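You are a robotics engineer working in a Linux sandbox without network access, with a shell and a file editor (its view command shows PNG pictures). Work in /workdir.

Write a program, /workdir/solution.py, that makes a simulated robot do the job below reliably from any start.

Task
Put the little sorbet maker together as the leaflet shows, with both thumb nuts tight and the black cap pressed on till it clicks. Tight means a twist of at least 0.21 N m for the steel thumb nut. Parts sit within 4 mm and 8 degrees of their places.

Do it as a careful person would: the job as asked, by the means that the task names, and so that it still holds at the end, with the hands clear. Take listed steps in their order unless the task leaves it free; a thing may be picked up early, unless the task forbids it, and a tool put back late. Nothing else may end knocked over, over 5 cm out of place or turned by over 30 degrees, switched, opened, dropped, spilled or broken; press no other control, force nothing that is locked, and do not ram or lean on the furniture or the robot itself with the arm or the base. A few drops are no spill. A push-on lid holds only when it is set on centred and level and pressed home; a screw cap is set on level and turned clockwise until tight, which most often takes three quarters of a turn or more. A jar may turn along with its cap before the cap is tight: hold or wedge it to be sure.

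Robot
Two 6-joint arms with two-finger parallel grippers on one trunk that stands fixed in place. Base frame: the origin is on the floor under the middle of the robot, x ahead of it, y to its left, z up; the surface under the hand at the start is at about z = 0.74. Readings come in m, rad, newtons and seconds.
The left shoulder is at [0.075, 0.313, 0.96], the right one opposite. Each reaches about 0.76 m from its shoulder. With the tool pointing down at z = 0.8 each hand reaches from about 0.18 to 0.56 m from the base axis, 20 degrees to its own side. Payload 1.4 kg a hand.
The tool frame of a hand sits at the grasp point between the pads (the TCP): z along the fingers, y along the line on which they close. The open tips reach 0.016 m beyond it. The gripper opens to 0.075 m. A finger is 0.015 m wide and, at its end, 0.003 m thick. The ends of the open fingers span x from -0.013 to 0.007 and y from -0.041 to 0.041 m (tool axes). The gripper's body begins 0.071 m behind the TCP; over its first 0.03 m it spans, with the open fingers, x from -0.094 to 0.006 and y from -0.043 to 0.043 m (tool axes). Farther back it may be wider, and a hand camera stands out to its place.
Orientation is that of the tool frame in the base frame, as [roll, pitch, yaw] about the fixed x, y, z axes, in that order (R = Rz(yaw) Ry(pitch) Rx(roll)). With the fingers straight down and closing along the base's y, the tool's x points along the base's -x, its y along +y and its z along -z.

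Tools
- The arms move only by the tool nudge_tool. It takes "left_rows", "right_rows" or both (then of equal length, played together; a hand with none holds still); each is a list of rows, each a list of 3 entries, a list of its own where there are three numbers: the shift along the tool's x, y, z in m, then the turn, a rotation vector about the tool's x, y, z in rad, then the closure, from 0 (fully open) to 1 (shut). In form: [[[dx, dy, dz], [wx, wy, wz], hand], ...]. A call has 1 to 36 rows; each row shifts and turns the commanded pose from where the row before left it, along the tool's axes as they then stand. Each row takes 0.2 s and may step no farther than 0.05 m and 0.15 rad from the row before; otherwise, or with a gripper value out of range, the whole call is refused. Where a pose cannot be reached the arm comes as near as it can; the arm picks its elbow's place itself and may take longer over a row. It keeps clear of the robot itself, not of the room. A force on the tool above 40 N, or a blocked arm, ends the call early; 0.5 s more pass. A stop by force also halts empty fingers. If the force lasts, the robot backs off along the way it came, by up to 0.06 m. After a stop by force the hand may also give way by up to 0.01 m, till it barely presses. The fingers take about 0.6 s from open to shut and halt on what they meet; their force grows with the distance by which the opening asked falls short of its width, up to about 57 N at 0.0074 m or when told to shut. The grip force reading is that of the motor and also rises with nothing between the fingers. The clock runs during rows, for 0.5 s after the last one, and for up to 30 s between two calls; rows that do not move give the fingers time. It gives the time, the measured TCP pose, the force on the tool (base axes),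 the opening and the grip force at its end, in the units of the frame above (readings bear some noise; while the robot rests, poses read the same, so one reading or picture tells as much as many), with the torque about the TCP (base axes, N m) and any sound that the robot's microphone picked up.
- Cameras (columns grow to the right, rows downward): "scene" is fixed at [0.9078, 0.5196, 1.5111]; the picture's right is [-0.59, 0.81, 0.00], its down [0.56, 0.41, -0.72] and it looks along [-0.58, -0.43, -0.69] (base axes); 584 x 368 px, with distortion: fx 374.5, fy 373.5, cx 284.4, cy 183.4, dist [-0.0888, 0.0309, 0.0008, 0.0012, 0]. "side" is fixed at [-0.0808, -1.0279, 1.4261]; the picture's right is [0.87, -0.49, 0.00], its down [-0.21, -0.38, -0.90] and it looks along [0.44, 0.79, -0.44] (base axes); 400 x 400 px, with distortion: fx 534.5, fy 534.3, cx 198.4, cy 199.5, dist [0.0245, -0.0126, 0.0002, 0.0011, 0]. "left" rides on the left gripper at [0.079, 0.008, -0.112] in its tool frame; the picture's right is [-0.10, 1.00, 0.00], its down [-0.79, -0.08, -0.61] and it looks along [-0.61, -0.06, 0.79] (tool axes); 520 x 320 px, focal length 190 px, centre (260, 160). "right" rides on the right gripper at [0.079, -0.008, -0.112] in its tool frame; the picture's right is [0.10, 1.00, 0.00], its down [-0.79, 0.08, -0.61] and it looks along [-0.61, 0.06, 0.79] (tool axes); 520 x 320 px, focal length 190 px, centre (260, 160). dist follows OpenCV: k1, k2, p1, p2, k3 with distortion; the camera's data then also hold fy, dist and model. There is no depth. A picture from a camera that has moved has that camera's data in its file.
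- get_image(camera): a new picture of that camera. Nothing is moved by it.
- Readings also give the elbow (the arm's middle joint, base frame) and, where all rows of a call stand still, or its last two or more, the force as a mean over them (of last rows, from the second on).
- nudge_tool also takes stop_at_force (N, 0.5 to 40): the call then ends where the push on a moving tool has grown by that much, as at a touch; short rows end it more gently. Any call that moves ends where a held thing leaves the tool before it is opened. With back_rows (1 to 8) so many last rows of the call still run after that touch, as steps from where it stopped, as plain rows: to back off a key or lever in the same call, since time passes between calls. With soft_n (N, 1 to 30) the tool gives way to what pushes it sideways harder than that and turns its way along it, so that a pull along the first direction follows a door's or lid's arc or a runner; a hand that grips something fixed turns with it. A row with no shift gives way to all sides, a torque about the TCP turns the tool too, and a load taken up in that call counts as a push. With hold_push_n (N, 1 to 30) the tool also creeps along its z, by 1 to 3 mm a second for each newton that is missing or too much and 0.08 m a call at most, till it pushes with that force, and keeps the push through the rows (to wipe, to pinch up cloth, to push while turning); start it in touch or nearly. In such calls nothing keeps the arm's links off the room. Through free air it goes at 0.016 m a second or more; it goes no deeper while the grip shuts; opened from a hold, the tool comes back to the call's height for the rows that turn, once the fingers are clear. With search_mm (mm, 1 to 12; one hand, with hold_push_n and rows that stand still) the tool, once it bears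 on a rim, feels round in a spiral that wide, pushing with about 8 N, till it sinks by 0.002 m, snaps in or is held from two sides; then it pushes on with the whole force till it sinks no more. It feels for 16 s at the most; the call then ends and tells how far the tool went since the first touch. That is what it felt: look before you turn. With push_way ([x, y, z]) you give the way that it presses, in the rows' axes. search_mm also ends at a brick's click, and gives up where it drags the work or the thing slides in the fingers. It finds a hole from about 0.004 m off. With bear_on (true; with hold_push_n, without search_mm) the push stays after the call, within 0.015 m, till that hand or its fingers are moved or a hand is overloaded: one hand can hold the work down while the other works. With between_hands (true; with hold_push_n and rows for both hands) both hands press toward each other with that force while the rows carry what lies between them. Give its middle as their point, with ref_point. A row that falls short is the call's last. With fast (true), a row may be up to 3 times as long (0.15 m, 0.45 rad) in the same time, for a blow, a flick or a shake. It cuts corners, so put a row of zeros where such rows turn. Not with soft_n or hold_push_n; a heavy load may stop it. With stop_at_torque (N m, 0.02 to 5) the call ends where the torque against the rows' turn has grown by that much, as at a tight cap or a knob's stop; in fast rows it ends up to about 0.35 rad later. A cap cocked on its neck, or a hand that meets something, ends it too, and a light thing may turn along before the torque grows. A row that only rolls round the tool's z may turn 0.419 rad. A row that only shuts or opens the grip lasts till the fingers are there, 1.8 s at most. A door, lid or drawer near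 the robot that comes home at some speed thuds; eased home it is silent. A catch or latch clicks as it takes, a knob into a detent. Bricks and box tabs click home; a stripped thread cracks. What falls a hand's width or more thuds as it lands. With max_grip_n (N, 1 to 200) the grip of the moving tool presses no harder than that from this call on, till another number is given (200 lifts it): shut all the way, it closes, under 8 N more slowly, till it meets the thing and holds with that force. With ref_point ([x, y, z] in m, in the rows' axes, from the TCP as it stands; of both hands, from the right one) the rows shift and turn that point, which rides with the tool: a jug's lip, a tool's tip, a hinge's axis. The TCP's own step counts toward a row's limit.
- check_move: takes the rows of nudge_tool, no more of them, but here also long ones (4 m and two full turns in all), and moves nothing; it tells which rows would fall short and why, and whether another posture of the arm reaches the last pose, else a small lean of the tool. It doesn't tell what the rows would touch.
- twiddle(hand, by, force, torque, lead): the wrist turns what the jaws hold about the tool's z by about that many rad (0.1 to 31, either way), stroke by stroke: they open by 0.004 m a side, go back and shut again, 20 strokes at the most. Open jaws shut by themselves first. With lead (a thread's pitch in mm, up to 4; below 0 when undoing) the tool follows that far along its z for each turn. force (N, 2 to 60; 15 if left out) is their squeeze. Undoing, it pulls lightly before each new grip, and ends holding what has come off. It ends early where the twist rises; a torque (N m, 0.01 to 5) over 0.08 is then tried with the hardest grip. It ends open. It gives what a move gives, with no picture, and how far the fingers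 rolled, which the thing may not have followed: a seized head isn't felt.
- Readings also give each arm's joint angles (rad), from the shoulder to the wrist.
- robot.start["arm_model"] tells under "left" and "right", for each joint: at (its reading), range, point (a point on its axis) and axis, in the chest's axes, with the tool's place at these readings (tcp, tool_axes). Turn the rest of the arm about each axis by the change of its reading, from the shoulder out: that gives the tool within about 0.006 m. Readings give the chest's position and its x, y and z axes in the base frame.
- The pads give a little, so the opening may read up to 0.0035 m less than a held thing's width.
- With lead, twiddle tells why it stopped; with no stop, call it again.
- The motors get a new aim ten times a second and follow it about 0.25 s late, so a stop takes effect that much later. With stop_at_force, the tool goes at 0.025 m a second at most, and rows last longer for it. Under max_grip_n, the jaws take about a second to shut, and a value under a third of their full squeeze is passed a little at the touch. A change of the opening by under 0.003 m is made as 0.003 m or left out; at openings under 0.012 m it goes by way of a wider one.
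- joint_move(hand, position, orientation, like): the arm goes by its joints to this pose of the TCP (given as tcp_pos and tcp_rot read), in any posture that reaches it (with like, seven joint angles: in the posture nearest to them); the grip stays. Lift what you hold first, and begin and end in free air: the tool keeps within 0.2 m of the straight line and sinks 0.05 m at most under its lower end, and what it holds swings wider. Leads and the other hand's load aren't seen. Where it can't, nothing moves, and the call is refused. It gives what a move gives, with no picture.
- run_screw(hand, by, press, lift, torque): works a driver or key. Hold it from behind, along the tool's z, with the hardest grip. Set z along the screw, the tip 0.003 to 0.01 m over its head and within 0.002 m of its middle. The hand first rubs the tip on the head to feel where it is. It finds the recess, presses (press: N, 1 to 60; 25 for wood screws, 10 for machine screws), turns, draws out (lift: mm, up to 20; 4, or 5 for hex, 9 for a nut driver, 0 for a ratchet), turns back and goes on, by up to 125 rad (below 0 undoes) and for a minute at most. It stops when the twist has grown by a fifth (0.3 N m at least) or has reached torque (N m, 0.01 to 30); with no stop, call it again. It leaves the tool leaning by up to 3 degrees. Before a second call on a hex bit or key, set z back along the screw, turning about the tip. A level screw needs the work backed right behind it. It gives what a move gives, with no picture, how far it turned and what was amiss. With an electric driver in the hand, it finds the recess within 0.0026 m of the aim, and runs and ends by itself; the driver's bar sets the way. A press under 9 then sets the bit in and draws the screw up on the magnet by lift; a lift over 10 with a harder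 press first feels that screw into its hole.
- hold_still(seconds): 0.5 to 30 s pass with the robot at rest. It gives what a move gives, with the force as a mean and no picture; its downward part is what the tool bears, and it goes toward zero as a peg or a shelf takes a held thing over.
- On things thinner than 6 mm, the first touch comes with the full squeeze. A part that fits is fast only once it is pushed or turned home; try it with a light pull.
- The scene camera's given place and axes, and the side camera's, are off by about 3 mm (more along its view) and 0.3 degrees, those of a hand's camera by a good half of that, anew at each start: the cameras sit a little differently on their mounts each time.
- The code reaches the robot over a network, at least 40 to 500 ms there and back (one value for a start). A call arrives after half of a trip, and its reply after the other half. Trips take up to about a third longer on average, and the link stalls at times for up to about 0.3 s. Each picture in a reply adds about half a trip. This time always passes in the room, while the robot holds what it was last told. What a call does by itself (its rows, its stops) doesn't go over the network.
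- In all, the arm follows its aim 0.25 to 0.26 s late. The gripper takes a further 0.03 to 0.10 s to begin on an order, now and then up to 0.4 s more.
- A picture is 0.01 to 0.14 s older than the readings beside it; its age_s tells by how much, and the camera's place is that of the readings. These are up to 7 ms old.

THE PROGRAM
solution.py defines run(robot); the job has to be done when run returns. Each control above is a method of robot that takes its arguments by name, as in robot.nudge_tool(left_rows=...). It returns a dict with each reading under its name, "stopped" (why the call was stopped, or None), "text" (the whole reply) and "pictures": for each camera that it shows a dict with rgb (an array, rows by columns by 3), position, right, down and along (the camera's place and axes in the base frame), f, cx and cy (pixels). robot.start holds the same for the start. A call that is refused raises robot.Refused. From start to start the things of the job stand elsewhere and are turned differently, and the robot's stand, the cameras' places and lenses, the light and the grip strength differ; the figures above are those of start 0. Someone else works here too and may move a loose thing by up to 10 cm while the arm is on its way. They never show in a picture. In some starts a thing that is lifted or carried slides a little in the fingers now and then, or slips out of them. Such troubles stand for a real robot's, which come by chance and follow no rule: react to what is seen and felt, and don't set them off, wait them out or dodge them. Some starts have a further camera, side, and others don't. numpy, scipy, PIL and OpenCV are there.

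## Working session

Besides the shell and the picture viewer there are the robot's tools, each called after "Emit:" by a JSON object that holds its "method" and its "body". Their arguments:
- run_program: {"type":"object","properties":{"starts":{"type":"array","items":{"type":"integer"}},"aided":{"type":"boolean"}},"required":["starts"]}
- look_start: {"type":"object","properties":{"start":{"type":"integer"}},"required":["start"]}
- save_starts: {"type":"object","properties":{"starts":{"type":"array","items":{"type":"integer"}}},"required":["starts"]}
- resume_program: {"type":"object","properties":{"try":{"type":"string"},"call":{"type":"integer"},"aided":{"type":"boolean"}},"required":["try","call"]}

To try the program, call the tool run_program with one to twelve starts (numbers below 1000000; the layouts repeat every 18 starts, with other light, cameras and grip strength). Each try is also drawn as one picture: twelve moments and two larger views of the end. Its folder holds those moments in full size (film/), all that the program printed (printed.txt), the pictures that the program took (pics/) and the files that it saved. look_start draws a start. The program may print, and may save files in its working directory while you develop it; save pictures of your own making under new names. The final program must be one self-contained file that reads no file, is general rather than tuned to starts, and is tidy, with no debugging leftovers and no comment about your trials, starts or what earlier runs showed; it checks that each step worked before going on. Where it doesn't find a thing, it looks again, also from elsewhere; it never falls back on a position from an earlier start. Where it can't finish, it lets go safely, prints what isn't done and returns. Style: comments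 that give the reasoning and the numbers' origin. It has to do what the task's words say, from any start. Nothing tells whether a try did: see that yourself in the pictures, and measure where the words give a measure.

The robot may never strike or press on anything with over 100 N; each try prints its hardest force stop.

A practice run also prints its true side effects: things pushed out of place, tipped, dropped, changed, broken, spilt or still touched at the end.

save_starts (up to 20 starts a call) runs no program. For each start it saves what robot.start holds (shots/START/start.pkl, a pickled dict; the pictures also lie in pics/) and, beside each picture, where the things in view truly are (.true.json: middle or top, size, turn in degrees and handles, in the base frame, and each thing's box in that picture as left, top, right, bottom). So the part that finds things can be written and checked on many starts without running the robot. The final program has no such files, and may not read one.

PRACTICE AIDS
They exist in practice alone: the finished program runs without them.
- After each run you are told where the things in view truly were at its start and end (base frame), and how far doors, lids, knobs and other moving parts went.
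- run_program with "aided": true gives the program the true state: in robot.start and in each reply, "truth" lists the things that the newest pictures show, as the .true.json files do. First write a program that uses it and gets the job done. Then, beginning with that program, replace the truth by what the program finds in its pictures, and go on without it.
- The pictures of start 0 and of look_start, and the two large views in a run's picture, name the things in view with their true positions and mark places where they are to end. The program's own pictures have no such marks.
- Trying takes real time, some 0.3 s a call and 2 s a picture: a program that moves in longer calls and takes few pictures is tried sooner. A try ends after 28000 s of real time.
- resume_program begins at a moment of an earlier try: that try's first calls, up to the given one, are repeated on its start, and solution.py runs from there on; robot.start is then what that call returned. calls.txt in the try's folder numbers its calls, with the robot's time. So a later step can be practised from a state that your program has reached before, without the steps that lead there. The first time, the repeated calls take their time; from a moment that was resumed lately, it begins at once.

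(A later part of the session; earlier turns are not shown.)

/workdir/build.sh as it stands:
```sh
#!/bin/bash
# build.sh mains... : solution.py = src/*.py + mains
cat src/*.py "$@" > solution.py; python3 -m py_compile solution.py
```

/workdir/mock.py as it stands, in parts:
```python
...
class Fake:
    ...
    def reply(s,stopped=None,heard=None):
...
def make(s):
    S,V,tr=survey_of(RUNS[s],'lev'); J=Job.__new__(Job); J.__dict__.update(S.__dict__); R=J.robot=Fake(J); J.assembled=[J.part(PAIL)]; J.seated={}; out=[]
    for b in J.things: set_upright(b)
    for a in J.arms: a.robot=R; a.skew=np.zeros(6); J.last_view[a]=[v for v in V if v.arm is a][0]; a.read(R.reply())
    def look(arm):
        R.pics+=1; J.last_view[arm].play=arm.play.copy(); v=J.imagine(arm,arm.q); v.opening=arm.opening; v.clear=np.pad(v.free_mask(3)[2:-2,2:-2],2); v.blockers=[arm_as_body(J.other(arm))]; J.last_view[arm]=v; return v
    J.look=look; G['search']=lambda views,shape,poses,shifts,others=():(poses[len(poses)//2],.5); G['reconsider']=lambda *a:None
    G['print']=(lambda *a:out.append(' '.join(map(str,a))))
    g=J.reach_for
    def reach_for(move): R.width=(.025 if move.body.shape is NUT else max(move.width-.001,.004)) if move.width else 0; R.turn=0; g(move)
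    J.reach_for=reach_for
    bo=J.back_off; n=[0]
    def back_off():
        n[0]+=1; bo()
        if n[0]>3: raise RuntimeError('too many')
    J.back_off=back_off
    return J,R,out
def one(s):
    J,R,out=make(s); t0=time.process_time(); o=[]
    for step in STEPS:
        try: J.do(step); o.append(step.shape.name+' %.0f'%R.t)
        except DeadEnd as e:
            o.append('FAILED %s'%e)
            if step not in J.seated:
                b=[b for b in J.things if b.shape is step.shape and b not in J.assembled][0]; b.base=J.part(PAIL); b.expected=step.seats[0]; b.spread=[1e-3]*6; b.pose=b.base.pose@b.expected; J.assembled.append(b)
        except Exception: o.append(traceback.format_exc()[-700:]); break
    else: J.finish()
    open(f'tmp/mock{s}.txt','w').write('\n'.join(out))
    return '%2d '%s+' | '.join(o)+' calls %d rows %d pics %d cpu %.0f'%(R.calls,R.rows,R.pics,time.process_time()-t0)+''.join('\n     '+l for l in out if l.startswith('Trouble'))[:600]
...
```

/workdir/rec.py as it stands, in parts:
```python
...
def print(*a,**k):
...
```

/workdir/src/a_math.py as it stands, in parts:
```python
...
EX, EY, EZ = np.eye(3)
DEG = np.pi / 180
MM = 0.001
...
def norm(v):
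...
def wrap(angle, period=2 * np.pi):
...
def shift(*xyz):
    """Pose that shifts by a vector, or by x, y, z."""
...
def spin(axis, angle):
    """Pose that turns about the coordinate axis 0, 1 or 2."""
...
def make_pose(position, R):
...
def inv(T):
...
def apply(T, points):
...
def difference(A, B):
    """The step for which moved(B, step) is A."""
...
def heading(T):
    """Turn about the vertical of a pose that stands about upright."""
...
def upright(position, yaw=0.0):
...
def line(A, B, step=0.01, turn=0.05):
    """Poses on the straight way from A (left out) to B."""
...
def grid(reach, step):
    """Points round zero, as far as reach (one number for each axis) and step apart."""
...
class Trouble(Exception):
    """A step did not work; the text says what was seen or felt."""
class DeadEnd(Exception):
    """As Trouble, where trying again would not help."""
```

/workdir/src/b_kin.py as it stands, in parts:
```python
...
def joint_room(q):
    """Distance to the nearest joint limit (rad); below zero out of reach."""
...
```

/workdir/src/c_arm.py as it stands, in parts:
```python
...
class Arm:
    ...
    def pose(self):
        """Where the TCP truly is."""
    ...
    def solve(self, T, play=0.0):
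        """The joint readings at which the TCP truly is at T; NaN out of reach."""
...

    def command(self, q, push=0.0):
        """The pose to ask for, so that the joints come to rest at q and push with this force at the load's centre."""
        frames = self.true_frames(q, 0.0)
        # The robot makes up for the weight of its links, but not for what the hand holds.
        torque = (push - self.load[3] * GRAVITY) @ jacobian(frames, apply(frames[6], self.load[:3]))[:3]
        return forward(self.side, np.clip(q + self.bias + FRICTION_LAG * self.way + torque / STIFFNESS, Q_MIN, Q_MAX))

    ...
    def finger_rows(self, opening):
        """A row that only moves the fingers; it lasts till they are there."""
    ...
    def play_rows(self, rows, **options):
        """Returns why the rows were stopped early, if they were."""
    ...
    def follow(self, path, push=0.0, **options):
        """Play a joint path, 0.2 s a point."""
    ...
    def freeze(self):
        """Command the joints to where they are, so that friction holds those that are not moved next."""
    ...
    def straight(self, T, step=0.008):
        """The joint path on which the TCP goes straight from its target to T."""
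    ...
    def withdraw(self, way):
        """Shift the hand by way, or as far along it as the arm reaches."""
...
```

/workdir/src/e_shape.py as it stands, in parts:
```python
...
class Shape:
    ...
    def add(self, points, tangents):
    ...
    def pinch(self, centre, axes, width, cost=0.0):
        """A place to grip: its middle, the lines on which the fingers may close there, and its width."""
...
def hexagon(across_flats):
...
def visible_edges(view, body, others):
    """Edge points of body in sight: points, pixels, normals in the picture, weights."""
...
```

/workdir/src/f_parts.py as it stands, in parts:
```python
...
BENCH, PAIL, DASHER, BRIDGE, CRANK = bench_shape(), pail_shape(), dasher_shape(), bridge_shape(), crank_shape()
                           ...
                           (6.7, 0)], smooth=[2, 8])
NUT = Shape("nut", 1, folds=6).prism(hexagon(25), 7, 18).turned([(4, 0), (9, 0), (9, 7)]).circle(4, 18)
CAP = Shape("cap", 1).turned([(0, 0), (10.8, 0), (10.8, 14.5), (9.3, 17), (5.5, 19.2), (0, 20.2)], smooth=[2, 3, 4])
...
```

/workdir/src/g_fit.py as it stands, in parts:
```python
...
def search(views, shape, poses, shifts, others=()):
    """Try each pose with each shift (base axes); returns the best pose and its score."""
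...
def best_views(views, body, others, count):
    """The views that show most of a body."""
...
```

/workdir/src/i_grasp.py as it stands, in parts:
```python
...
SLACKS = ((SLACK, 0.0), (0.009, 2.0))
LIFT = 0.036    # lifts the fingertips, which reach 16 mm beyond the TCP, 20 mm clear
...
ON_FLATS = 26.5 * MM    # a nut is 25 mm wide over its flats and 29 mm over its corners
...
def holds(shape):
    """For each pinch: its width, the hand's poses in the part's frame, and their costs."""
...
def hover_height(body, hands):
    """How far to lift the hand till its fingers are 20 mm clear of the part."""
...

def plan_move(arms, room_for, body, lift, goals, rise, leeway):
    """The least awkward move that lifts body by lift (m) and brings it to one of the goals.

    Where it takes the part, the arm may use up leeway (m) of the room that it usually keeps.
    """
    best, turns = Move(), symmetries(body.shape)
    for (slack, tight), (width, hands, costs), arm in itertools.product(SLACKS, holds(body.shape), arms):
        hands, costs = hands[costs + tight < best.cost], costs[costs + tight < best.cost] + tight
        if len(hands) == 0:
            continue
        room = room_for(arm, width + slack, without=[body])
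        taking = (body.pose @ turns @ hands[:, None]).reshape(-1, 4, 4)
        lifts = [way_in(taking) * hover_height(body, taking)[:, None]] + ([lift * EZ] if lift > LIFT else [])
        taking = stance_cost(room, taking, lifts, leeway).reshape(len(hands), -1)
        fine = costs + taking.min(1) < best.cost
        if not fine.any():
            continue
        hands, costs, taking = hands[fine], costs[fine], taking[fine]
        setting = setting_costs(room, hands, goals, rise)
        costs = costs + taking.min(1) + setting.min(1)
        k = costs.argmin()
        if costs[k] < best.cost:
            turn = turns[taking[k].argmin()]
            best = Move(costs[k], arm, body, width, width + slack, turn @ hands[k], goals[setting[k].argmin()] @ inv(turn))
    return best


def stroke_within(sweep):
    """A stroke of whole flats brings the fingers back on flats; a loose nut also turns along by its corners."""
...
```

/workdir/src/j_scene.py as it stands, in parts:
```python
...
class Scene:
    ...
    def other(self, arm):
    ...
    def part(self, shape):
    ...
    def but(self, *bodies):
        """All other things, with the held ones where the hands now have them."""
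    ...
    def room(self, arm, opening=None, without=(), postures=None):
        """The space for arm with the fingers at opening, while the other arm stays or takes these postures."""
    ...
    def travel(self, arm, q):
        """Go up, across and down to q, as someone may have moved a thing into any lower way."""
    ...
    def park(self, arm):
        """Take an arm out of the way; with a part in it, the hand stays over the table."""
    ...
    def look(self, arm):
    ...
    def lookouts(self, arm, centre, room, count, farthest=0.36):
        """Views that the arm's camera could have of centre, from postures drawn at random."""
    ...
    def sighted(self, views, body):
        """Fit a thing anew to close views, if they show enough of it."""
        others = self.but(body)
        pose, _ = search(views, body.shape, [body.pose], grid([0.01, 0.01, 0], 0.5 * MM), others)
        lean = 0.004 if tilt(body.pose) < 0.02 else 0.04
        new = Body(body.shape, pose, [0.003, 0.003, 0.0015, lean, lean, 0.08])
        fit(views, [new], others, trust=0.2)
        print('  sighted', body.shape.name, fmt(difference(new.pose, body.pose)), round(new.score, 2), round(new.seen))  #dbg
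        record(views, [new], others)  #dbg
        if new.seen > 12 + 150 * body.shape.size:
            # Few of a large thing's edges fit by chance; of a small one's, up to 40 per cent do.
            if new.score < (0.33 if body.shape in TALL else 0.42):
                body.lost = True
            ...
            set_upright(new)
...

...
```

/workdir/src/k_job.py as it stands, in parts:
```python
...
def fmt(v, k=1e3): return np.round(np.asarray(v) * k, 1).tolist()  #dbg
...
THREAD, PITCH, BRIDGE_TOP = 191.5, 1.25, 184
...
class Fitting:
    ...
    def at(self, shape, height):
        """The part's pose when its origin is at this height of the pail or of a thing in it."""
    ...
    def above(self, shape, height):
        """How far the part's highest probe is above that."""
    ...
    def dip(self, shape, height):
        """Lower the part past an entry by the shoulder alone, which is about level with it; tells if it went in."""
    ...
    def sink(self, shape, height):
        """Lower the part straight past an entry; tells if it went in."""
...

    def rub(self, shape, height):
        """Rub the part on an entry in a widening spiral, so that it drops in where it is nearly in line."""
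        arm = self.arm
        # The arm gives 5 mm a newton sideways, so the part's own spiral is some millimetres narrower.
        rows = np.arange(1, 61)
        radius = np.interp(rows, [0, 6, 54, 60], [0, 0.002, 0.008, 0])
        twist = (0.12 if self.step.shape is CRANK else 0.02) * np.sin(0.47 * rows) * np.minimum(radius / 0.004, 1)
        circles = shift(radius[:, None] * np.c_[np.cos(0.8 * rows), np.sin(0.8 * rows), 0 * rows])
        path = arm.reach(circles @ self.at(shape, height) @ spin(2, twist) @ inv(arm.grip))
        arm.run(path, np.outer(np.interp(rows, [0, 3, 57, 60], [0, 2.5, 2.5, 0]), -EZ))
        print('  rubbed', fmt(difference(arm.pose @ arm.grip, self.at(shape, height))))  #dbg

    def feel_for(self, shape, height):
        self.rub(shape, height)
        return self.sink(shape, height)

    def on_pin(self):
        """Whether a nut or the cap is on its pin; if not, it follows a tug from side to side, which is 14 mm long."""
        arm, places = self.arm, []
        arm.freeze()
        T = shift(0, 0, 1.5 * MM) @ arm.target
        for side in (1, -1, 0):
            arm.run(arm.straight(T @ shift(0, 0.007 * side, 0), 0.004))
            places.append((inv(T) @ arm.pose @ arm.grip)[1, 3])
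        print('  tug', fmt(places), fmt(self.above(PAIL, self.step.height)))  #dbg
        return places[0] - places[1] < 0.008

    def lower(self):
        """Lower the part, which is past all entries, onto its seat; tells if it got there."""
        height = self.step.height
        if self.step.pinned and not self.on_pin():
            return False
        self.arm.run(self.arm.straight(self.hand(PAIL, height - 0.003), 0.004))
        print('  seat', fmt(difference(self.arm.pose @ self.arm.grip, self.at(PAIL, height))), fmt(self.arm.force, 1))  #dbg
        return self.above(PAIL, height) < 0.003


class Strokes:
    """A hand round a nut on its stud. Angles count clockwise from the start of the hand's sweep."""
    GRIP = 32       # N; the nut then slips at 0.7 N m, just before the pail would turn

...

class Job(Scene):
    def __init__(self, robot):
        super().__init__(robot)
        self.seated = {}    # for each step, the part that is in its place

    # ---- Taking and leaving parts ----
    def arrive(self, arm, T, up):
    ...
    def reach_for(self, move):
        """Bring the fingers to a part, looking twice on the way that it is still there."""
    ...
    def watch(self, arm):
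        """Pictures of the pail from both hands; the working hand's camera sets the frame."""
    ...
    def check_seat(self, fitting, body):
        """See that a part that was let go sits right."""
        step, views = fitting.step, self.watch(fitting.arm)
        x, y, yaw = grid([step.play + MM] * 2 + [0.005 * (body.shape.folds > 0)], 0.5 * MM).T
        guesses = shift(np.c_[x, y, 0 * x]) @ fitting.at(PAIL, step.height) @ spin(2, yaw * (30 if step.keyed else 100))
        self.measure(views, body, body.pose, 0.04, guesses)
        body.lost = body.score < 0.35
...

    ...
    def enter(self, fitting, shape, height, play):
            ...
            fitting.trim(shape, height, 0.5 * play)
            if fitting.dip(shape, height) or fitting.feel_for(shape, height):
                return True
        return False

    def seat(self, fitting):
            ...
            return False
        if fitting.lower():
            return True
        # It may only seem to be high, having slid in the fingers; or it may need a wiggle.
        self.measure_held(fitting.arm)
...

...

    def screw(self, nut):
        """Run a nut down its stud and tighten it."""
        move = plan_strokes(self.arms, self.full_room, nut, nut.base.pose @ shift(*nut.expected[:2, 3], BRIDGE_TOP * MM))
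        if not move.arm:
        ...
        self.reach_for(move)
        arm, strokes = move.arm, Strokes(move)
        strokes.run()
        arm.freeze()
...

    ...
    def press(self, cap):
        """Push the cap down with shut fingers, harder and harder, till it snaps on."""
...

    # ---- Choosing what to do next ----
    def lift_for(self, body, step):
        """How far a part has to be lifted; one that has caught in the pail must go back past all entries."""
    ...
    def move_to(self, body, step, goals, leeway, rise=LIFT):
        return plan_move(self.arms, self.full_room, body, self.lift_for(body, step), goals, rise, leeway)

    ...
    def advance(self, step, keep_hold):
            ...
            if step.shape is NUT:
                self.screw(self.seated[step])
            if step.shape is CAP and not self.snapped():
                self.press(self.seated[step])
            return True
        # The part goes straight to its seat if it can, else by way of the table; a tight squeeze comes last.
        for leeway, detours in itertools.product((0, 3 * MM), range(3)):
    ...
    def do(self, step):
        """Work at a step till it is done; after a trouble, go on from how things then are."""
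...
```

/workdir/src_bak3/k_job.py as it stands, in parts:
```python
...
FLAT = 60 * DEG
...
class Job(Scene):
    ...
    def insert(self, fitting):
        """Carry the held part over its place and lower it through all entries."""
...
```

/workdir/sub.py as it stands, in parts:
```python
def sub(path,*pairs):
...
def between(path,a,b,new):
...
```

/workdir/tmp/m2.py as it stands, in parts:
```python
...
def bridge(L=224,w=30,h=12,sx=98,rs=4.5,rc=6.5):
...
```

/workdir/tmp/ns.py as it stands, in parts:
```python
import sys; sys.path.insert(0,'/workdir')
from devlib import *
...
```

```bash
cd /workdir; rm -rf src_bak4; cp -r src src_bak4; cat sub.py; cat > tmp/e1.py <<'E'
import sys; sys.path.insert(0,'/workdir')
from sub import *
K='src/k_job.py'
between(K,'    def rub(self, shape, height):','class Job(Scene):','''    def rub(self, shape, height):
        """Rub the part on an entry in a widening spiral, so that it drops in where it is nearly in line."""
        arm = self.arm
        # The arm gives 5 mm a newton sideways, so the part's own spiral is some millimetres narrower.
        rows = np.arange(1, 61)
        radius = np.interp(rows, [0, 6, 54, 60], [0, 0.002, 0.008, 0])
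        twist = (0.12 if self.step.shape is CRANK else 0.02) * np.sin(0.47 * rows) * np.minimum(radius / 0.004, 1)
        # Circling rolls the dasher round in the bridge, so the second half goes the other way.
        angle = 0.8 * np.abs(rows - 34)
        circles = shift(radius[:, None] * np.c_[np.cos(angle), np.sin(angle), 0 * rows])
        path = arm.within_reach(circles @ self.at(shape, height) @ spin(2, twist) @ inv(arm.grip), arm.play)
        arm.run(path, np.outer(ramp(len(path), 3) * 2.5, -EZ))
        print('  rubbed', fmt(difference(arm.pose @ arm.grip, self.at(shape, height))))  #dbg

    def feel_for(self, shape, height):
        self.rub(shape, height)
        return self.sink(shape, height)

    def lower(self):
        """Lower the part, which is past all entries, onto its seat; tells if it got there."""
        height = self.step.height
        self.arm.run(self.arm.straight(self.hand(PAIL, height - 0.003), 0.004))
        print('  seat', fmt(difference(self.arm.pose @ self.arm.grip, self.at(PAIL, height))), fmt(self.arm.force, 1))  #dbg
        return self.above(PAIL, height) < 0.003

    def on_pin(self):
        """Whether a nut or the cap is on its pin.

        The fingers hide too much of it to tell that by its height. But off the pin it follows a tug of 9 mm to
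        either side more than half of the way, and on it only by its play.
        """
        arm, places = self.arm, []
        self.lower()
        arm.freeze()
        T = shift(0, 0, 2.5 * MM) @ arm.target
        for side in (1, -1):
            arm.run(arm.straight(T @ shift(0, 0.009 * side, 0), 0.004))
            places.append((inv(T) @ arm.pose @ arm.grip)[1, 3])
        arm.run(arm.straight(T, 0.004))
        print('  tug', fmt(places), fmt(self.above(PAIL, self.step.height)))  #dbg
        return places[0] - places[1] < 0.0045 + self.step.play


class Strokes:
    """A hand round a nut on its stud. Angles count clockwise from the start of the hand's sweep."""
    GRIP = 32       # N; the fingers then slip round the nut at about 0.5 N m, before the pail would turn

    def __init__(self, move, doubt):
        self.move, self.arm, self.nut = move, move.arm, move.body
        self.doubt = doubt              # by how many turns the nut may be nearer to the bridge than counted
        self.hold = shift(-self.nut.position) @ self.nut.pose @ move.hand
        self.flats = move.sweep / 2 + np.arctan2(move.hand[1, 1], move.hand[0, 1])    # where the pads lie on flats
        self.offset = np.zeros(3)       # makes up for where the hand comes to rest between strokes
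        self.loose = [0.1]              # torque readings while the nut runs freely; they are mostly the joints' friction

    @property
    def angle(self):
        return self.move.sweep / 2 - heading(self.arm.pose @ inv(self.hold))

    @property
    def to_go(self):
        """How many turns the nut is still above the bridge."""
        return (self.nut.expected[2, 3] / MM - BRIDGE_TOP) / PITCH

    def hand(self, angle):
        return shift(self.nut.position + self.offset) @ spin(2, self.move.sweep / 2 - angle) @ self.hold

    def arc(self, end, pace):
        """The joint path round the nut; each gear takes up its play in the direction in which it is going."""
        hands = self.hand(np.linspace(self.angle, end, 2 + int(abs(end - self.angle) / pace)))
        return self.arm.within_reach(hands, np.clip(np.gradient(self.arm.solve(hands), axis=0) / 0.002, -1, 1))

    def count(self, turned):
        change = upright([0, 0, -PITCH * MM * min(turned / (2 * np.pi), self.to_go)], -turned)
        self.flats, self.nut.pose, self.nut.expected = self.flats + turned, self.nut.pose @ change, self.nut.expected @ change

    def regrip(self):
        """Open the fingers, turn back and close them on the first flats; a loose nut lines up with them."""
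        arm, first = self.arm, max((self.flats + 20 * DEG) % FLAT - 20 * DEG, 0)
        for start in np.minimum((first + np.array([0, 45, 30, 15]) * DEG) % FLAT, self.move.sweep):
            back = self.arc(start, 0.14)
            stopped = arm.play_rows(arm.finger_rows(self.move.opening) + arm.rows([*back, back[-1]]) + arm.finger_rows(0),
                                    max_grip_n=self.GRIP)
            miss = difference(self.hand(start), arm.pose)[:3] - self.offset
            print('   regrip', round(start / DEG), round(self.angle / DEG), fmt(miss), fmt(self.offset), arm.opening)  #dbg
            if stopped or not 0.022 < arm.opening < 0.031:
                self.nut.lost = True
                raise Trouble(f"the fingers closed to {arm.opening / MM:.0f} mm on a nut")
            # Along the closing line it is the nut that centres the hand.
            self.offset = np.clip(self.offset + 0.5 * (miss - miss @ arm.pose[:3, 1] * arm.pose[:3, 1]), -0.005, 0.005)
            if arm.opening < ON_FLATS:
                self.count(wrap(self.angle - self.flats, FLAT))
                return

    def turn(self, end):
        """Turn the nut on to this angle; tells if it is then tight. In its first turn it is pressed on with 2 N."""
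        arm, path, start, opening = self.arm, self.arc(end, 0.11), self.angle, self.arm.opening
        first = self.to_go > (THREAD - BRIDGE_TOP) / PITCH - 0.9
        stopped = arm.follow(path, np.outer(ramp(len(path), 2) * 2 * first, -EZ))
        self.count(self.angle - start)
        print('   turn', round(start / DEG), round(self.angle / DEG), 'to go %.2f' % self.to_go, 'off', fmt(difference(arm.pose, self.hand(self.angle))[:3] + self.offset), 'tq', fmt(arm.torque), 'open', arm.opening, arm.reply[arm.side + '_grasp_force'])  #dbg
        if stopped or arm.opening < 0.022:
            raise Trouble(f"the hand has come off a nut ({stopped})")
        # The torque reads true only at rest, and scatters by 0.05 N m even then; so it has to show well over the
        # 0.21 N m that is asked. A nut that prises the fingers apart has twice that.
        twist, prised = arm.torque[2] - np.median(self.loose), arm.opening > opening + 0.8 * MM
        if prised:
            self.doubt = np.inf
        elif twist < 0.15:
            self.loose.append(arm.torque[2])
        return twist > (0.2 if prised else 0.32)

    def run(self):
        """Run the nut down its 6 turns in whole strokes; where it may be about to seat, go on by 10 degrees at a time."""
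        end = stroke_within(self.move.sweep)
        for _ in range(int((self.to_go + 3) * 2 * np.pi / end) + 3):
            self.regrip()
            stops = np.arange(end, self.angle + 4 * DEG, -10 * DEG)[::-1]
            free = (stops < self.angle + (self.to_go - self.doubt) * 2 * np.pi).sum()
            if any(self.turn(stop) for stop in stops[max(free - 1, 0):]):
                return
        raise Trouble("a nut does not get tight")


''')
sub(K,('''        self.seated = {}    # for each step, the part that is in its place
''','''        self.seated = {}    # for each step, the part that is in its place
        self.begun = set()  # the steps whose nut has been turned
'''),
('''            if fitting.dip(shape, height) or fitting.feel_for(shape, height):
                return True
''','''            went_in = fitting.dip(shape, height) or fitting.feel_for(shape, height)
            if fitting.on_pin() if fitting.step.pinned else went_in:
                return True
'''),
('''        if fitting.lower():
            return True
''','''        if fitting.lower() or fitting.step.pinned:
            return True
'''),
('''        step, views = fitting.step, self.watch(fitting.arm)
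''','''        step, views = fitting.step, self.watch(fitting.arm)
        if step.pinned:
            body.pose = make_pose(fitting.at(PAIL, step.height)[:3, 3], body.pose[:3, :3])
'''),
('''    def screw(self, nut):
        """Run a nut down its stud and tighten it."""
''','''    def screw(self, step):
        """Run a nut down its stud and tighten it."""
        nut = self.seated[step]
'''),
('''        arm, strokes = move.arm, Strokes(move)
''','''        # After a trouble the count may rest on the nut's height in pictures, which is up to 3 turns off.
        arm, strokes = move.arm, Strokes(move, 3 if step in self.begun else 0.15)
        self.begun.add(step)
'''),
('self.screw(self.seated[step])','self.screw(step)'),
('''                self.press(self.seated[step])
            return True
''','''                self.press(self.seated[step])
            return step.shape is not CAP or self.square_up()
'''),
('''    # ---- Choosing what to do next ----
''','''    def square_up(self):
        """Tells if the crank is still square to the bridge after the work on the cap; if not, turns it back."""
        pail, crank = self.part(PAIL), self.part(CRANK)
        arm = min(self.arms, key=lambda arm: norm(arm.pose[:3, 3] - crank.position))
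        self.park(self.other(arm))
        views = self.lookouts(arm, apply(crank.pose, CRANK.middle), self.room(arm), 40)
        self.travel(arm, max(views, key=lambda view: visible_edges(view, crank, self.but(crank))[3].sum()).q)
        views = [self.look(arm)]
        self.sighted(views, pail)

        def turned(angle):
            return shift(crank.position) @ spin(2, angle) @ shift(-crank.position) @ crank.pose

        crank.pose, _ = search(views, CRANK, turned(np.arange(-30, 31, 1.5) * DEG), grid([0.002, 0.002, 0], MM), self.but(crank))
        self.sighted(views, crank)
        crank.expected, off = inv(pail.pose) @ crank.pose, wrap(heading(crank.pose) - heading(pail.pose), 90 * DEG)
        print('  crank off', round(off / DEG, 1))  #dbg
        # At 4 degrees the crank's middle is half of the allowed 4 mm off.
        if abs(off) < 4 * DEG:
            return True
        move = plan_move(self.arms, self.full_room, crank, LIFT, turned(np.array([-off])), LIFT, 0.0)
        if not move.arm:
            raise DeadEnd("neither hand can turn the crank square")
        self.reach_for(move)
        arm = move.arm
        arm.play_rows(arm.finger_rows(0), max_grip_n=10)
        arm.run(arm.within_reach(turned(np.linspace(0, -off, 6)) @ move.hand, arm.play))
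        arm.freeze()
        arm.play_rows(arm.rows([arm.goal]) + arm.finger_rows(move.opening))
        arm.withdraw(hover_height(crank, arm.target) * EZ)
        return False

    # ---- Choosing what to do next ----
'''))
sub('src/c_arm.py',('''    def command(self, q, push=0.0):''','''    def within_reach(self, poses, play):
        """The joint path through those of the poses that the arm reaches."""
        path = self.solve(poses, play)
        if (joint_room(path) > 0).sum() < len(path) / 2:
            raise Trouble(f"the {self.side} arm cannot reach where it has to go")
        return path[joint_room(path) > 0]

    def command(self, q, push=0.0):'''))
sub('src/f_parts.py',('hexagon(25), 7','hexagon(25.5), 7'))
sub('src/j_scene.py',('[0.003, 0.003, 0.0015, lean, lean, 0.08]','[0.003, 0.003, 0.001, lean, lean, 0.08]'))
E
python3 tmp/e1.py; cat src/a_math.py
```

```text
def sub(path,*pairs):
    s=open(path).read()
    for a,b in pairs:
        assert s.count(a)==1,(path,s.count(a),a); s=s.replace(a,b)
    open(path,'w').write(s)
def between(path,a,b,new):
    s=open(path).read(); assert s.count(a)==1,(path,s.count(a),a); i=s.index(a); j=s.index(b,i+1) if b else len(s)
    open(path,'w').write(s[:i]+new+s[j:])
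import contextlib
import copy
import dataclasses
import functools
import itertools

import cv2
import numpy as np
from scipy import sparse
from scipy.ndimage import maximum_filter1d
from scipy.sparse.csgraph import connected_components
from scipy.spatial import ConvexHull
from scipy.spatial.transform import Rotation

# ----------------------------------------------------------------------------
# Geometry helpers. A pose is a 4x4 matrix; most helpers also take stacks.
# ----------------------------------------------------------------------------
EX, EY, EZ = np.eye(3)
DEG = np.pi / 180
MM = 0.001


def unit(v):
    return v / np.maximum(np.linalg.norm(v, axis=-1, keepdims=True), 1e-12)


def norm(v):
    return np.linalg.norm(v, axis=-1)


def wrap(angle, period=2 * np.pi):
    return (angle + period / 2) % period - period / 2


def shift(*xyz):
    """Pose that shifts by a vector, or by x, y, z."""
    v = np.asarray(xyz[0] if len(xyz) == 1 else xyz, float)
    T = np.broadcast_to(np.eye(4), v.shape[:-1] + (4, 4)).copy()
    T[..., :3, 3] = v
    return T


def spin(axis, angle):
    """Pose that turns about the coordinate axis 0, 1 or 2."""
    angle = np.asarray(angle, float)
    T = np.broadcast_to(np.eye(4), angle.shape + (4, 4)).copy()
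    i, j = (axis + 1) % 3, (axis + 2) % 3
    T[..., i, i] = T[..., j, j] = np.cos(angle)
    T[..., j, i] = np.sin(angle)
    T[..., i, j] = -np.sin(angle)
    return T


def make_pose(position, R):
    T = shift(position)
    T[..., :3, :3] = R
    return T


def inv(T):
    R = np.swapaxes(T[..., :3, :3], -1, -2)
    return make_pose(-(R @ T[..., :3, 3:])[..., 0], R)


def apply(T, points):
    return points @ np.swapaxes(T[..., :3, :3], -1, -2) + (T[..., None, :3, 3] if T.ndim > 2 else T[:3, 3])


def moved(T, step):
    """T shifted by step[:3] and turned about its own origin by step[3:] (base axes)."""
    return make_pose(T[:3, 3] + step[:3], Rotation.from_rotvec(step[3:]).as_matrix() @ T[:3, :3])


def difference(A, B):
    """The step for which moved(B, step) is A."""
    return np.r_[A[:3, 3] - B[:3, 3], Rotation.from_matrix(A[:3, :3] @ B[:3, :3].T).as_rotvec()]


def carried(lever):
    """How a step of a pose shifts and turns another that is fixed to it, lever away (6x6)."""
    return np.block([[np.eye(3), np.cross(np.eye(3), lever).T], [np.zeros((3, 3)), np.eye(3)]])


def heading(T):
    """Turn about the vertical of a pose that stands about upright."""
    return np.arctan2(T[1, 0] - T[0, 1], T[0, 0] + T[1, 1])


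def tilt(T):
    return np.arccos(np.clip(T[2, 2], -1, 1))


def upright(position, yaw=0.0):
    return shift(position) @ spin(2, yaw)


def line(A, B, step=0.01, turn=0.05):
    """Poses on the straight way from A (left out) to B."""
    d = difference(B, A)
    n = max(1, int(np.ceil(max(norm(d[:3]) / step, norm(d[3:]) / turn))))
    return np.array([moved(A, d * i / n) for i in range(1, n + 1)])


def grid(reach, step):
    """Points round zero, as far as reach (one number for each axis) and step apart."""
    axes = [np.arange(-(r // step), r // step + 1) * step for r in np.asarray(reach) + 1e-9]
    return np.stack(np.meshgrid(*axes), -1).reshape(-1, len(axes))


class Trouble(Exception):
    """A step did not work; the text says what was seen or felt."""


class DeadEnd(Exception):
    """As Trouble, where trying again would not help."""
```

```bash
cd /workdir; cat > tmp/e2.py <<'E'
import sys; sys.path.insert(0,'/workdir')
from sub import *
sub('src/a_math.py',('''class Trouble(Exception):''','''def ramp(count, rise):
    """count shares that go from 0 to 1 in the first rise steps, and back in the last."""
    return np.minimum(np.minimum(range(count), range(count)[::-1]) / rise, 1)


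class Trouble(Exception):'''))
sub('mock.py',('''        try: J.do(step); o.append''','''        if step.shape is CAP and J.part(CRANK).base:
            c=J.part(CRANK); c.expected=c.expected@spin(2,(-1)**s*6*DEG); c.pose=c.base.pose@c.expected
        try: J.do(step); o.append'''),
('''    J.reach_for=reach_for
''','''    J.reach_for=reach_for
    su=J.square_up; done=[]
    def square_up():
        if done: return True
        done.append(1); return su()
    J.square_up=square_up
'''))
E
python3 tmp/e2.py; ./build.sh rec.py; time python3 mock.py 7 10 1 2; grep -A3 "crank off" tmp/mock{7,10,1,2}.txt | cut -c1-150; grep -E "turn|regrip" tmp/mock1.txt | tail -22 | cut -c1-120
```

```text
 7 can 44 | dasher 102 | lid 148 | bridge 196 | Traceback (most recent call last):
  File "/workdir/mock.py", line 61, in one
    try: J.do(step); o.append(step.shape.name+' %.0f'%R.t)
         ~~~~^^^^^^
  File "/workdir/src/k_job.py", line 700, in do
    if self.advance(step, keep_hold):
       ~~~~~~~~~~~~^^^^^^^^^^^^^^^^^
  File "/workdir/src/k_job.py", line 664, in advance
    self.screw(step)
    ~~~~~~~~~~^^^^^^
  File "/workdir/src/k_job.py", line 513, in screw
    arm, strokes = move.arm, Strokes(move, 3 if step in self.begun else 0.15)
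                                                        ^^^^^^^^^^
AttributeError: 'Job' object has no attribute 'begun'
 calls 115 rows 996 pics 45 cpu 23
10 can 38 | dasher 86 | lid 148 | bridge 203 | Traceback (most recent call last):
  File "/workdir/mock.py", line 61, in one
    try: J.do(step); o.append(step.shape.name+' %.0f'%R.t)
         ~~~~^^^^^^
  File "/workdir/src/k_job.py", line 700, in do
    if self.advance(step, keep_hold):
       ~~~~~~~~~~~~^^^^^^^^^^^^^^^^^
  File "/workdir/src/k_job.py", line 664, in advance
    self.screw(step)
    ~~~~~~~~~~^^^^^^
  File "/workdir/src/k_job.py", line 513, in screw
    arm, strokes = move.arm, Strokes(move, 3 if step in self.begun else 0.15)
                                                        ^^^^^^^^^^
AttributeError: 'Job' object has no attribute 'begun'
 calls 113 rows 973 pics 45 cpu 27
 1 can 43 | dasher 96 | lid 151 | bridge 200 | Traceback (most recent call last):
  File "/workdir/mock.py", line 61, in one
    try: J.do(step); o.append(step.shape.name+' %.0f'%R.t)
         ~~~~^^^^^^
  File "/workdir/src/k_job.py", line 700, in do
    if self.advance(step, keep_hold):
       ~~~~~~~~~~~~^^^^^^^^^^^^^^^^^
  File "/workdir/src/k_job.py", line 664, in advance
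    self.screw(step)
    ~~~~~~~~~~^^^^^^
  File "/workdir/src/k_job.py", line 513, in screw
    arm, strokes = move.arm, Strokes(move, 3 if step in self.begun else 0.15)
                                                        ^^^^^^^^^^
AttributeError: 'Job' object has no attribute 'begun'
 calls 114 rows 979 pics 45 cpu 25
 2 can 73 | dasher 124 | lid 192 | bridge 249 | Traceback (most recent call last):
  File "/workdir/mock.py", line 61, in one
    try: J.do(step); o.append(step.shape.name+' %.0f'%R.t)
         ~~~~^^^^^^
  File "/workdir/src/k_job.py", line 700, in do
    if self.advance(step, keep_hold):
       ~~~~~~~~~~~~^^^^^^^^^^^^^^^^^
  File "/workdir/src/k_job.py", line 664, in advance
    self.screw(step)
    ~~~~~~~~~~^^^^^^
  File "/workdir/src/k_job.py", line 513, in screw
    arm, strokes = move.arm, Strokes(move, 3 if step in self.begun else 0.15)
                                                        ^^^^^^^^^^
AttributeError: 'Job' object has no attribute 'begun'
 calls 130 rows 1194 pics 48 cpu 27
real	0m56.259s
user	1m44.623s
sys	0m0.313s
```

```bash
cd /workdir; sed -i 's/J.seated={}; out=\[\]/J.seated={}; J.begun=set(); out=[]/' mock.py; time python3 mock.py 7 10 1 2; grep -A3 "crank off" tmp/mock{7,10,1,2}.txt | cut -c1-150; grep -E "turn|regrip" tmp/mock1.txt | tail -22 | cut -c1-120
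```

```text
 7 can 44 | dasher 102 | lid 148 | bridge 196 | nut 441 | nut 681 | crank 730 | cap 838 calls 299 rows 3280 pics 79 cpu 48
10 can 38 | dasher 86 | lid 148 | bridge 203 | nut 438 | nut 672 | crank 712 | cap 814 calls 284 rows 3200 pics 79 cpu 51
 1 can 43 | dasher 96 | lid 151 | bridge 200 | nut 438 | nut 722 | crank 768 | cap 875 calls 336 rows 3358 pics 79 cpu 44
 2 can 73 | dasher 124 | lid 192 | bridge 249 | nut 493 | nut 782 | crank 822 | cap 934 calls 351 rows 3606 pics 82 cpu 48
tmp/mock7.txt:  crank off -6.0
tmp/mock7.txt-crank left 3.1 width 24.0 pitch 84 84 sweep 0 t 817.0
tmp/mock7.txt-  sighted pail [0.0, 0.0, 0.0, 0.0, 0.0, 0.0] 0.68 85
tmp/mock7.txt-  sighted pail [0.0, 0.0, 0.0, 0.0, 0.0, 0.0] 0.0 0
--
tmp/mock10.txt:  crank off 6.0
tmp/mock10.txt-crank right 3.7 width 24.0 pitch 12 12 sweep 0 t 793.0
tmp/mock10.txt-  sighted pail [0.0, 0.0, 0.0, 0.0, 0.0, 0.0] 0.69 280
tmp/mock10.txt-  sighted pail [0.0, 0.0, 0.0, 0.0, 0.0, 0.0] 0.69 275
--
tmp/mock1.txt:  crank off -6.1
tmp/mock1.txt-crank left 3.5 width 24.0 pitch 78 78 sweep 0 t 849.0
tmp/mock1.txt-  sighted pail [0.0, 0.0, 0.0, 0.0, 0.0, 0.0] 0.0 0
tmp/mock1.txt-  sighted pail [0.0, 0.0, 0.0, 0.0, 0.0, 0.0] 0.0 0
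--
tmp/mock2.txt:  crank off 5.9
tmp/mock2.txt-crank right 6.1 width 22.0 pitch 60 60 sweep 0 t 907.5
tmp/mock2.txt-  sighted pail [0.0, 0.0, 0.0, 0.0, 0.0, 0.0] 0.69 265
tmp/mock2.txt-  sighted pail [0.0, 0.0, 0.0, 0.0, 0.0, 0.0] 0.68 106
   regrip 0 0 [-0.0, 0.0, -0.0] [0.0, 0.0, 0.0] 0.025
   turn 0 60 to go 0.61 off [0.0, -0.0, 0.2] tq [0.0, 0.0, 100.0] open 0.025 0
   regrip 0 0 [-0.0, 0.0, -0.0] [0.0, 0.0, 0.0] 0.025
   turn 0 60 to go 0.44 off [0.0, -0.0, 0.2] tq [0.0, 0.0, 100.0] open 0.025 0
   regrip 0 0 [-0.0, 0.0, -0.0] [0.0, 0.0, 0.0] 0.025
   turn 0 60 to go 0.28 off [0.0, -0.0, 0.2] tq [0.0, 0.0, 100.0] open 0.025 0
   regrip 0 0 [-0.0, 0.0, -0.0] [0.0, 0.0, 0.0] 0.025
   turn 0 40 to go 0.17 off [-0.0, -0.0, 0.3] tq [0.0, 0.0, 100.0] open 0.025 0
   turn 40 50 to go 0.14 off [0.0, -0.0, 0.0] tq [0.0, 0.0, 100.0] open 0.025 0
   turn 50 60 to go 0.11 off [0.0, -0.0, 0.0] tq [0.0, 0.0, 100.0] open 0.025 0
   regrip 0 0 [-0.0, 0.0, -0.0] [0.0, 0.0, 0.0] 0.025
   turn 0 10 to go 0.08 off [0.0, -0.0, 0.0] tq [0.0, 0.0, 100.0] open 0.025 0
   turn 10 20 to go 0.06 off [0.0, -0.0, 0.0] tq [0.0, 0.0, 100.0] open 0.025 0
   turn 20 30 to go 0.03 off [0.0, -0.0, 0.0] tq [0.0, 0.0, 100.0] open 0.025 0
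   turn 30 40 to go 0.00 off [0.0, -0.0, 0.3] tq [0.0, 0.0, 100.0] open 0.025 0
   turn 40 50 to go 0.00 off [0.0, -0.0, 0.0] tq [0.0, 0.0, 100.0] open 0.025 0
   turn 50 60 to go 0.00 off [0.0, -0.0, 0.0] tq [0.0, 0.0, 100.0] open 0.025 0
   regrip 0 0 [-0.0, 0.0, -0.0] [0.0, 0.0, 0.0] 0.025
   turn 0 10 to go 0.00 off [0.0, -0.0, 0.0] tq [0.0, 0.0, 100.0] open 0.025 0
   turn 10 20 to go 0.00 off [0.0, -0.0, 0.0] tq [0.0, 0.0, 100.0] open 0.025 0
   turn 20 30 to go 0.00 off [0.0, -0.0, 0.0] tq [0.0, 0.0, 415.5] open 0.025 0
   turn 30 40 to go 0.00 off [0.0, -0.0, 0.2] tq [0.0, 0.0, 747.2] open 0.025 0
real	1m40.483s
user	3m12.668s
sys	0m0.387s
```

```bash
cd /workdir; cat > tmp/e3.py <<'E'
import sys; sys.path.insert(0,'/workdir')
from sub import *
sub('src/i_grasp.py',('''def plan_move(arms, room_for, body, lift, goals, rise, leeway):
    """The least awkward move that lifts body by lift (m) and brings it to one of the goals.
''','''def plan_move(arms, room_for, body, pinches, lift, goals, rise, leeway):
    """The least awkward move that takes body by one of the pinches, lifts it by lift (m) and brings it to a goal.
'''),('itertools.product(SLACKS, holds(body.shape), arms)','itertools.product(SLACKS, pinches, arms)'))
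sub('src/k_job.py',('plan_move(self.arms, self.full_room, body, self.lift_for','plan_move(self.arms, self.full_room, body, holds(body.shape), self.lift_for'),
('''        move = plan_move(self.arms, self.full_room, crank, LIFT, turned(np.array([-off])), LIFT, 0.0)
''','''        knob = [pinch for pinch in holds(CRANK) if pinch[0] == 22 * MM]
        move = plan_move(self.arms, self.full_room, crank, knob, LIFT, turned(np.array([-off])), LIFT, 0.0)
'''),
('''        self.travel(arm, max(views, key=lambda view: visible_edges(view, crank, self.but(crank))[3].sum()).q)
''','''        for view in best_views(views, crank, self.but(crank), 1):
            self.travel(arm, view.q)
'''))
E
python3 tmp/e3.py; grep -n "def pinch" -A8 src/e_shape.py; ./build.sh rec.py; python3 mock.py 7 1;  grep -A1 "crank off" tmp/mock{7,1}.txt | cut -c1-150
```

```text
91:    def pinch(self, centre, axes, width, cost=0.0):
92-        """A place to grip: its middle, the lines on which the fingers may close there, and its width."""
93-        for axis in np.atleast_2d(axes):
94-            self.pinches.append((np.array(centre) * MM, axis, width * MM, cost))
95-        return self
96-
97-    def edges_from(self, eye):
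98-        """Sharp edges and the outlines of round walls as seen from eye (own frame)."""
99-        points, tangents = [self.points], [self.tangents]
 7 can 44 | dasher 102 | lid 148 | bridge 196 | nut 441 | nut 681 | crank 730 | cap 835 calls 299 rows 3264 pics 79 cpu 50
 1 can 43 | dasher 96 | lid 151 | bridge 200 | nut 438 | nut 722 | crank 768 | cap 866 calls 334 rows 3317 pics 79 cpu 48
tmp/mock7.txt:  crank off -6.0
tmp/mock7.txt-crank left 6.1 width 22.0 pitch 48 48 sweep 0 t 817.0
--
tmp/mock1.txt:  crank off -6.1
tmp/mock1.txt-crank right 6.1 width 22.0 pitch 54 54 sweep 0 t 849.0
```

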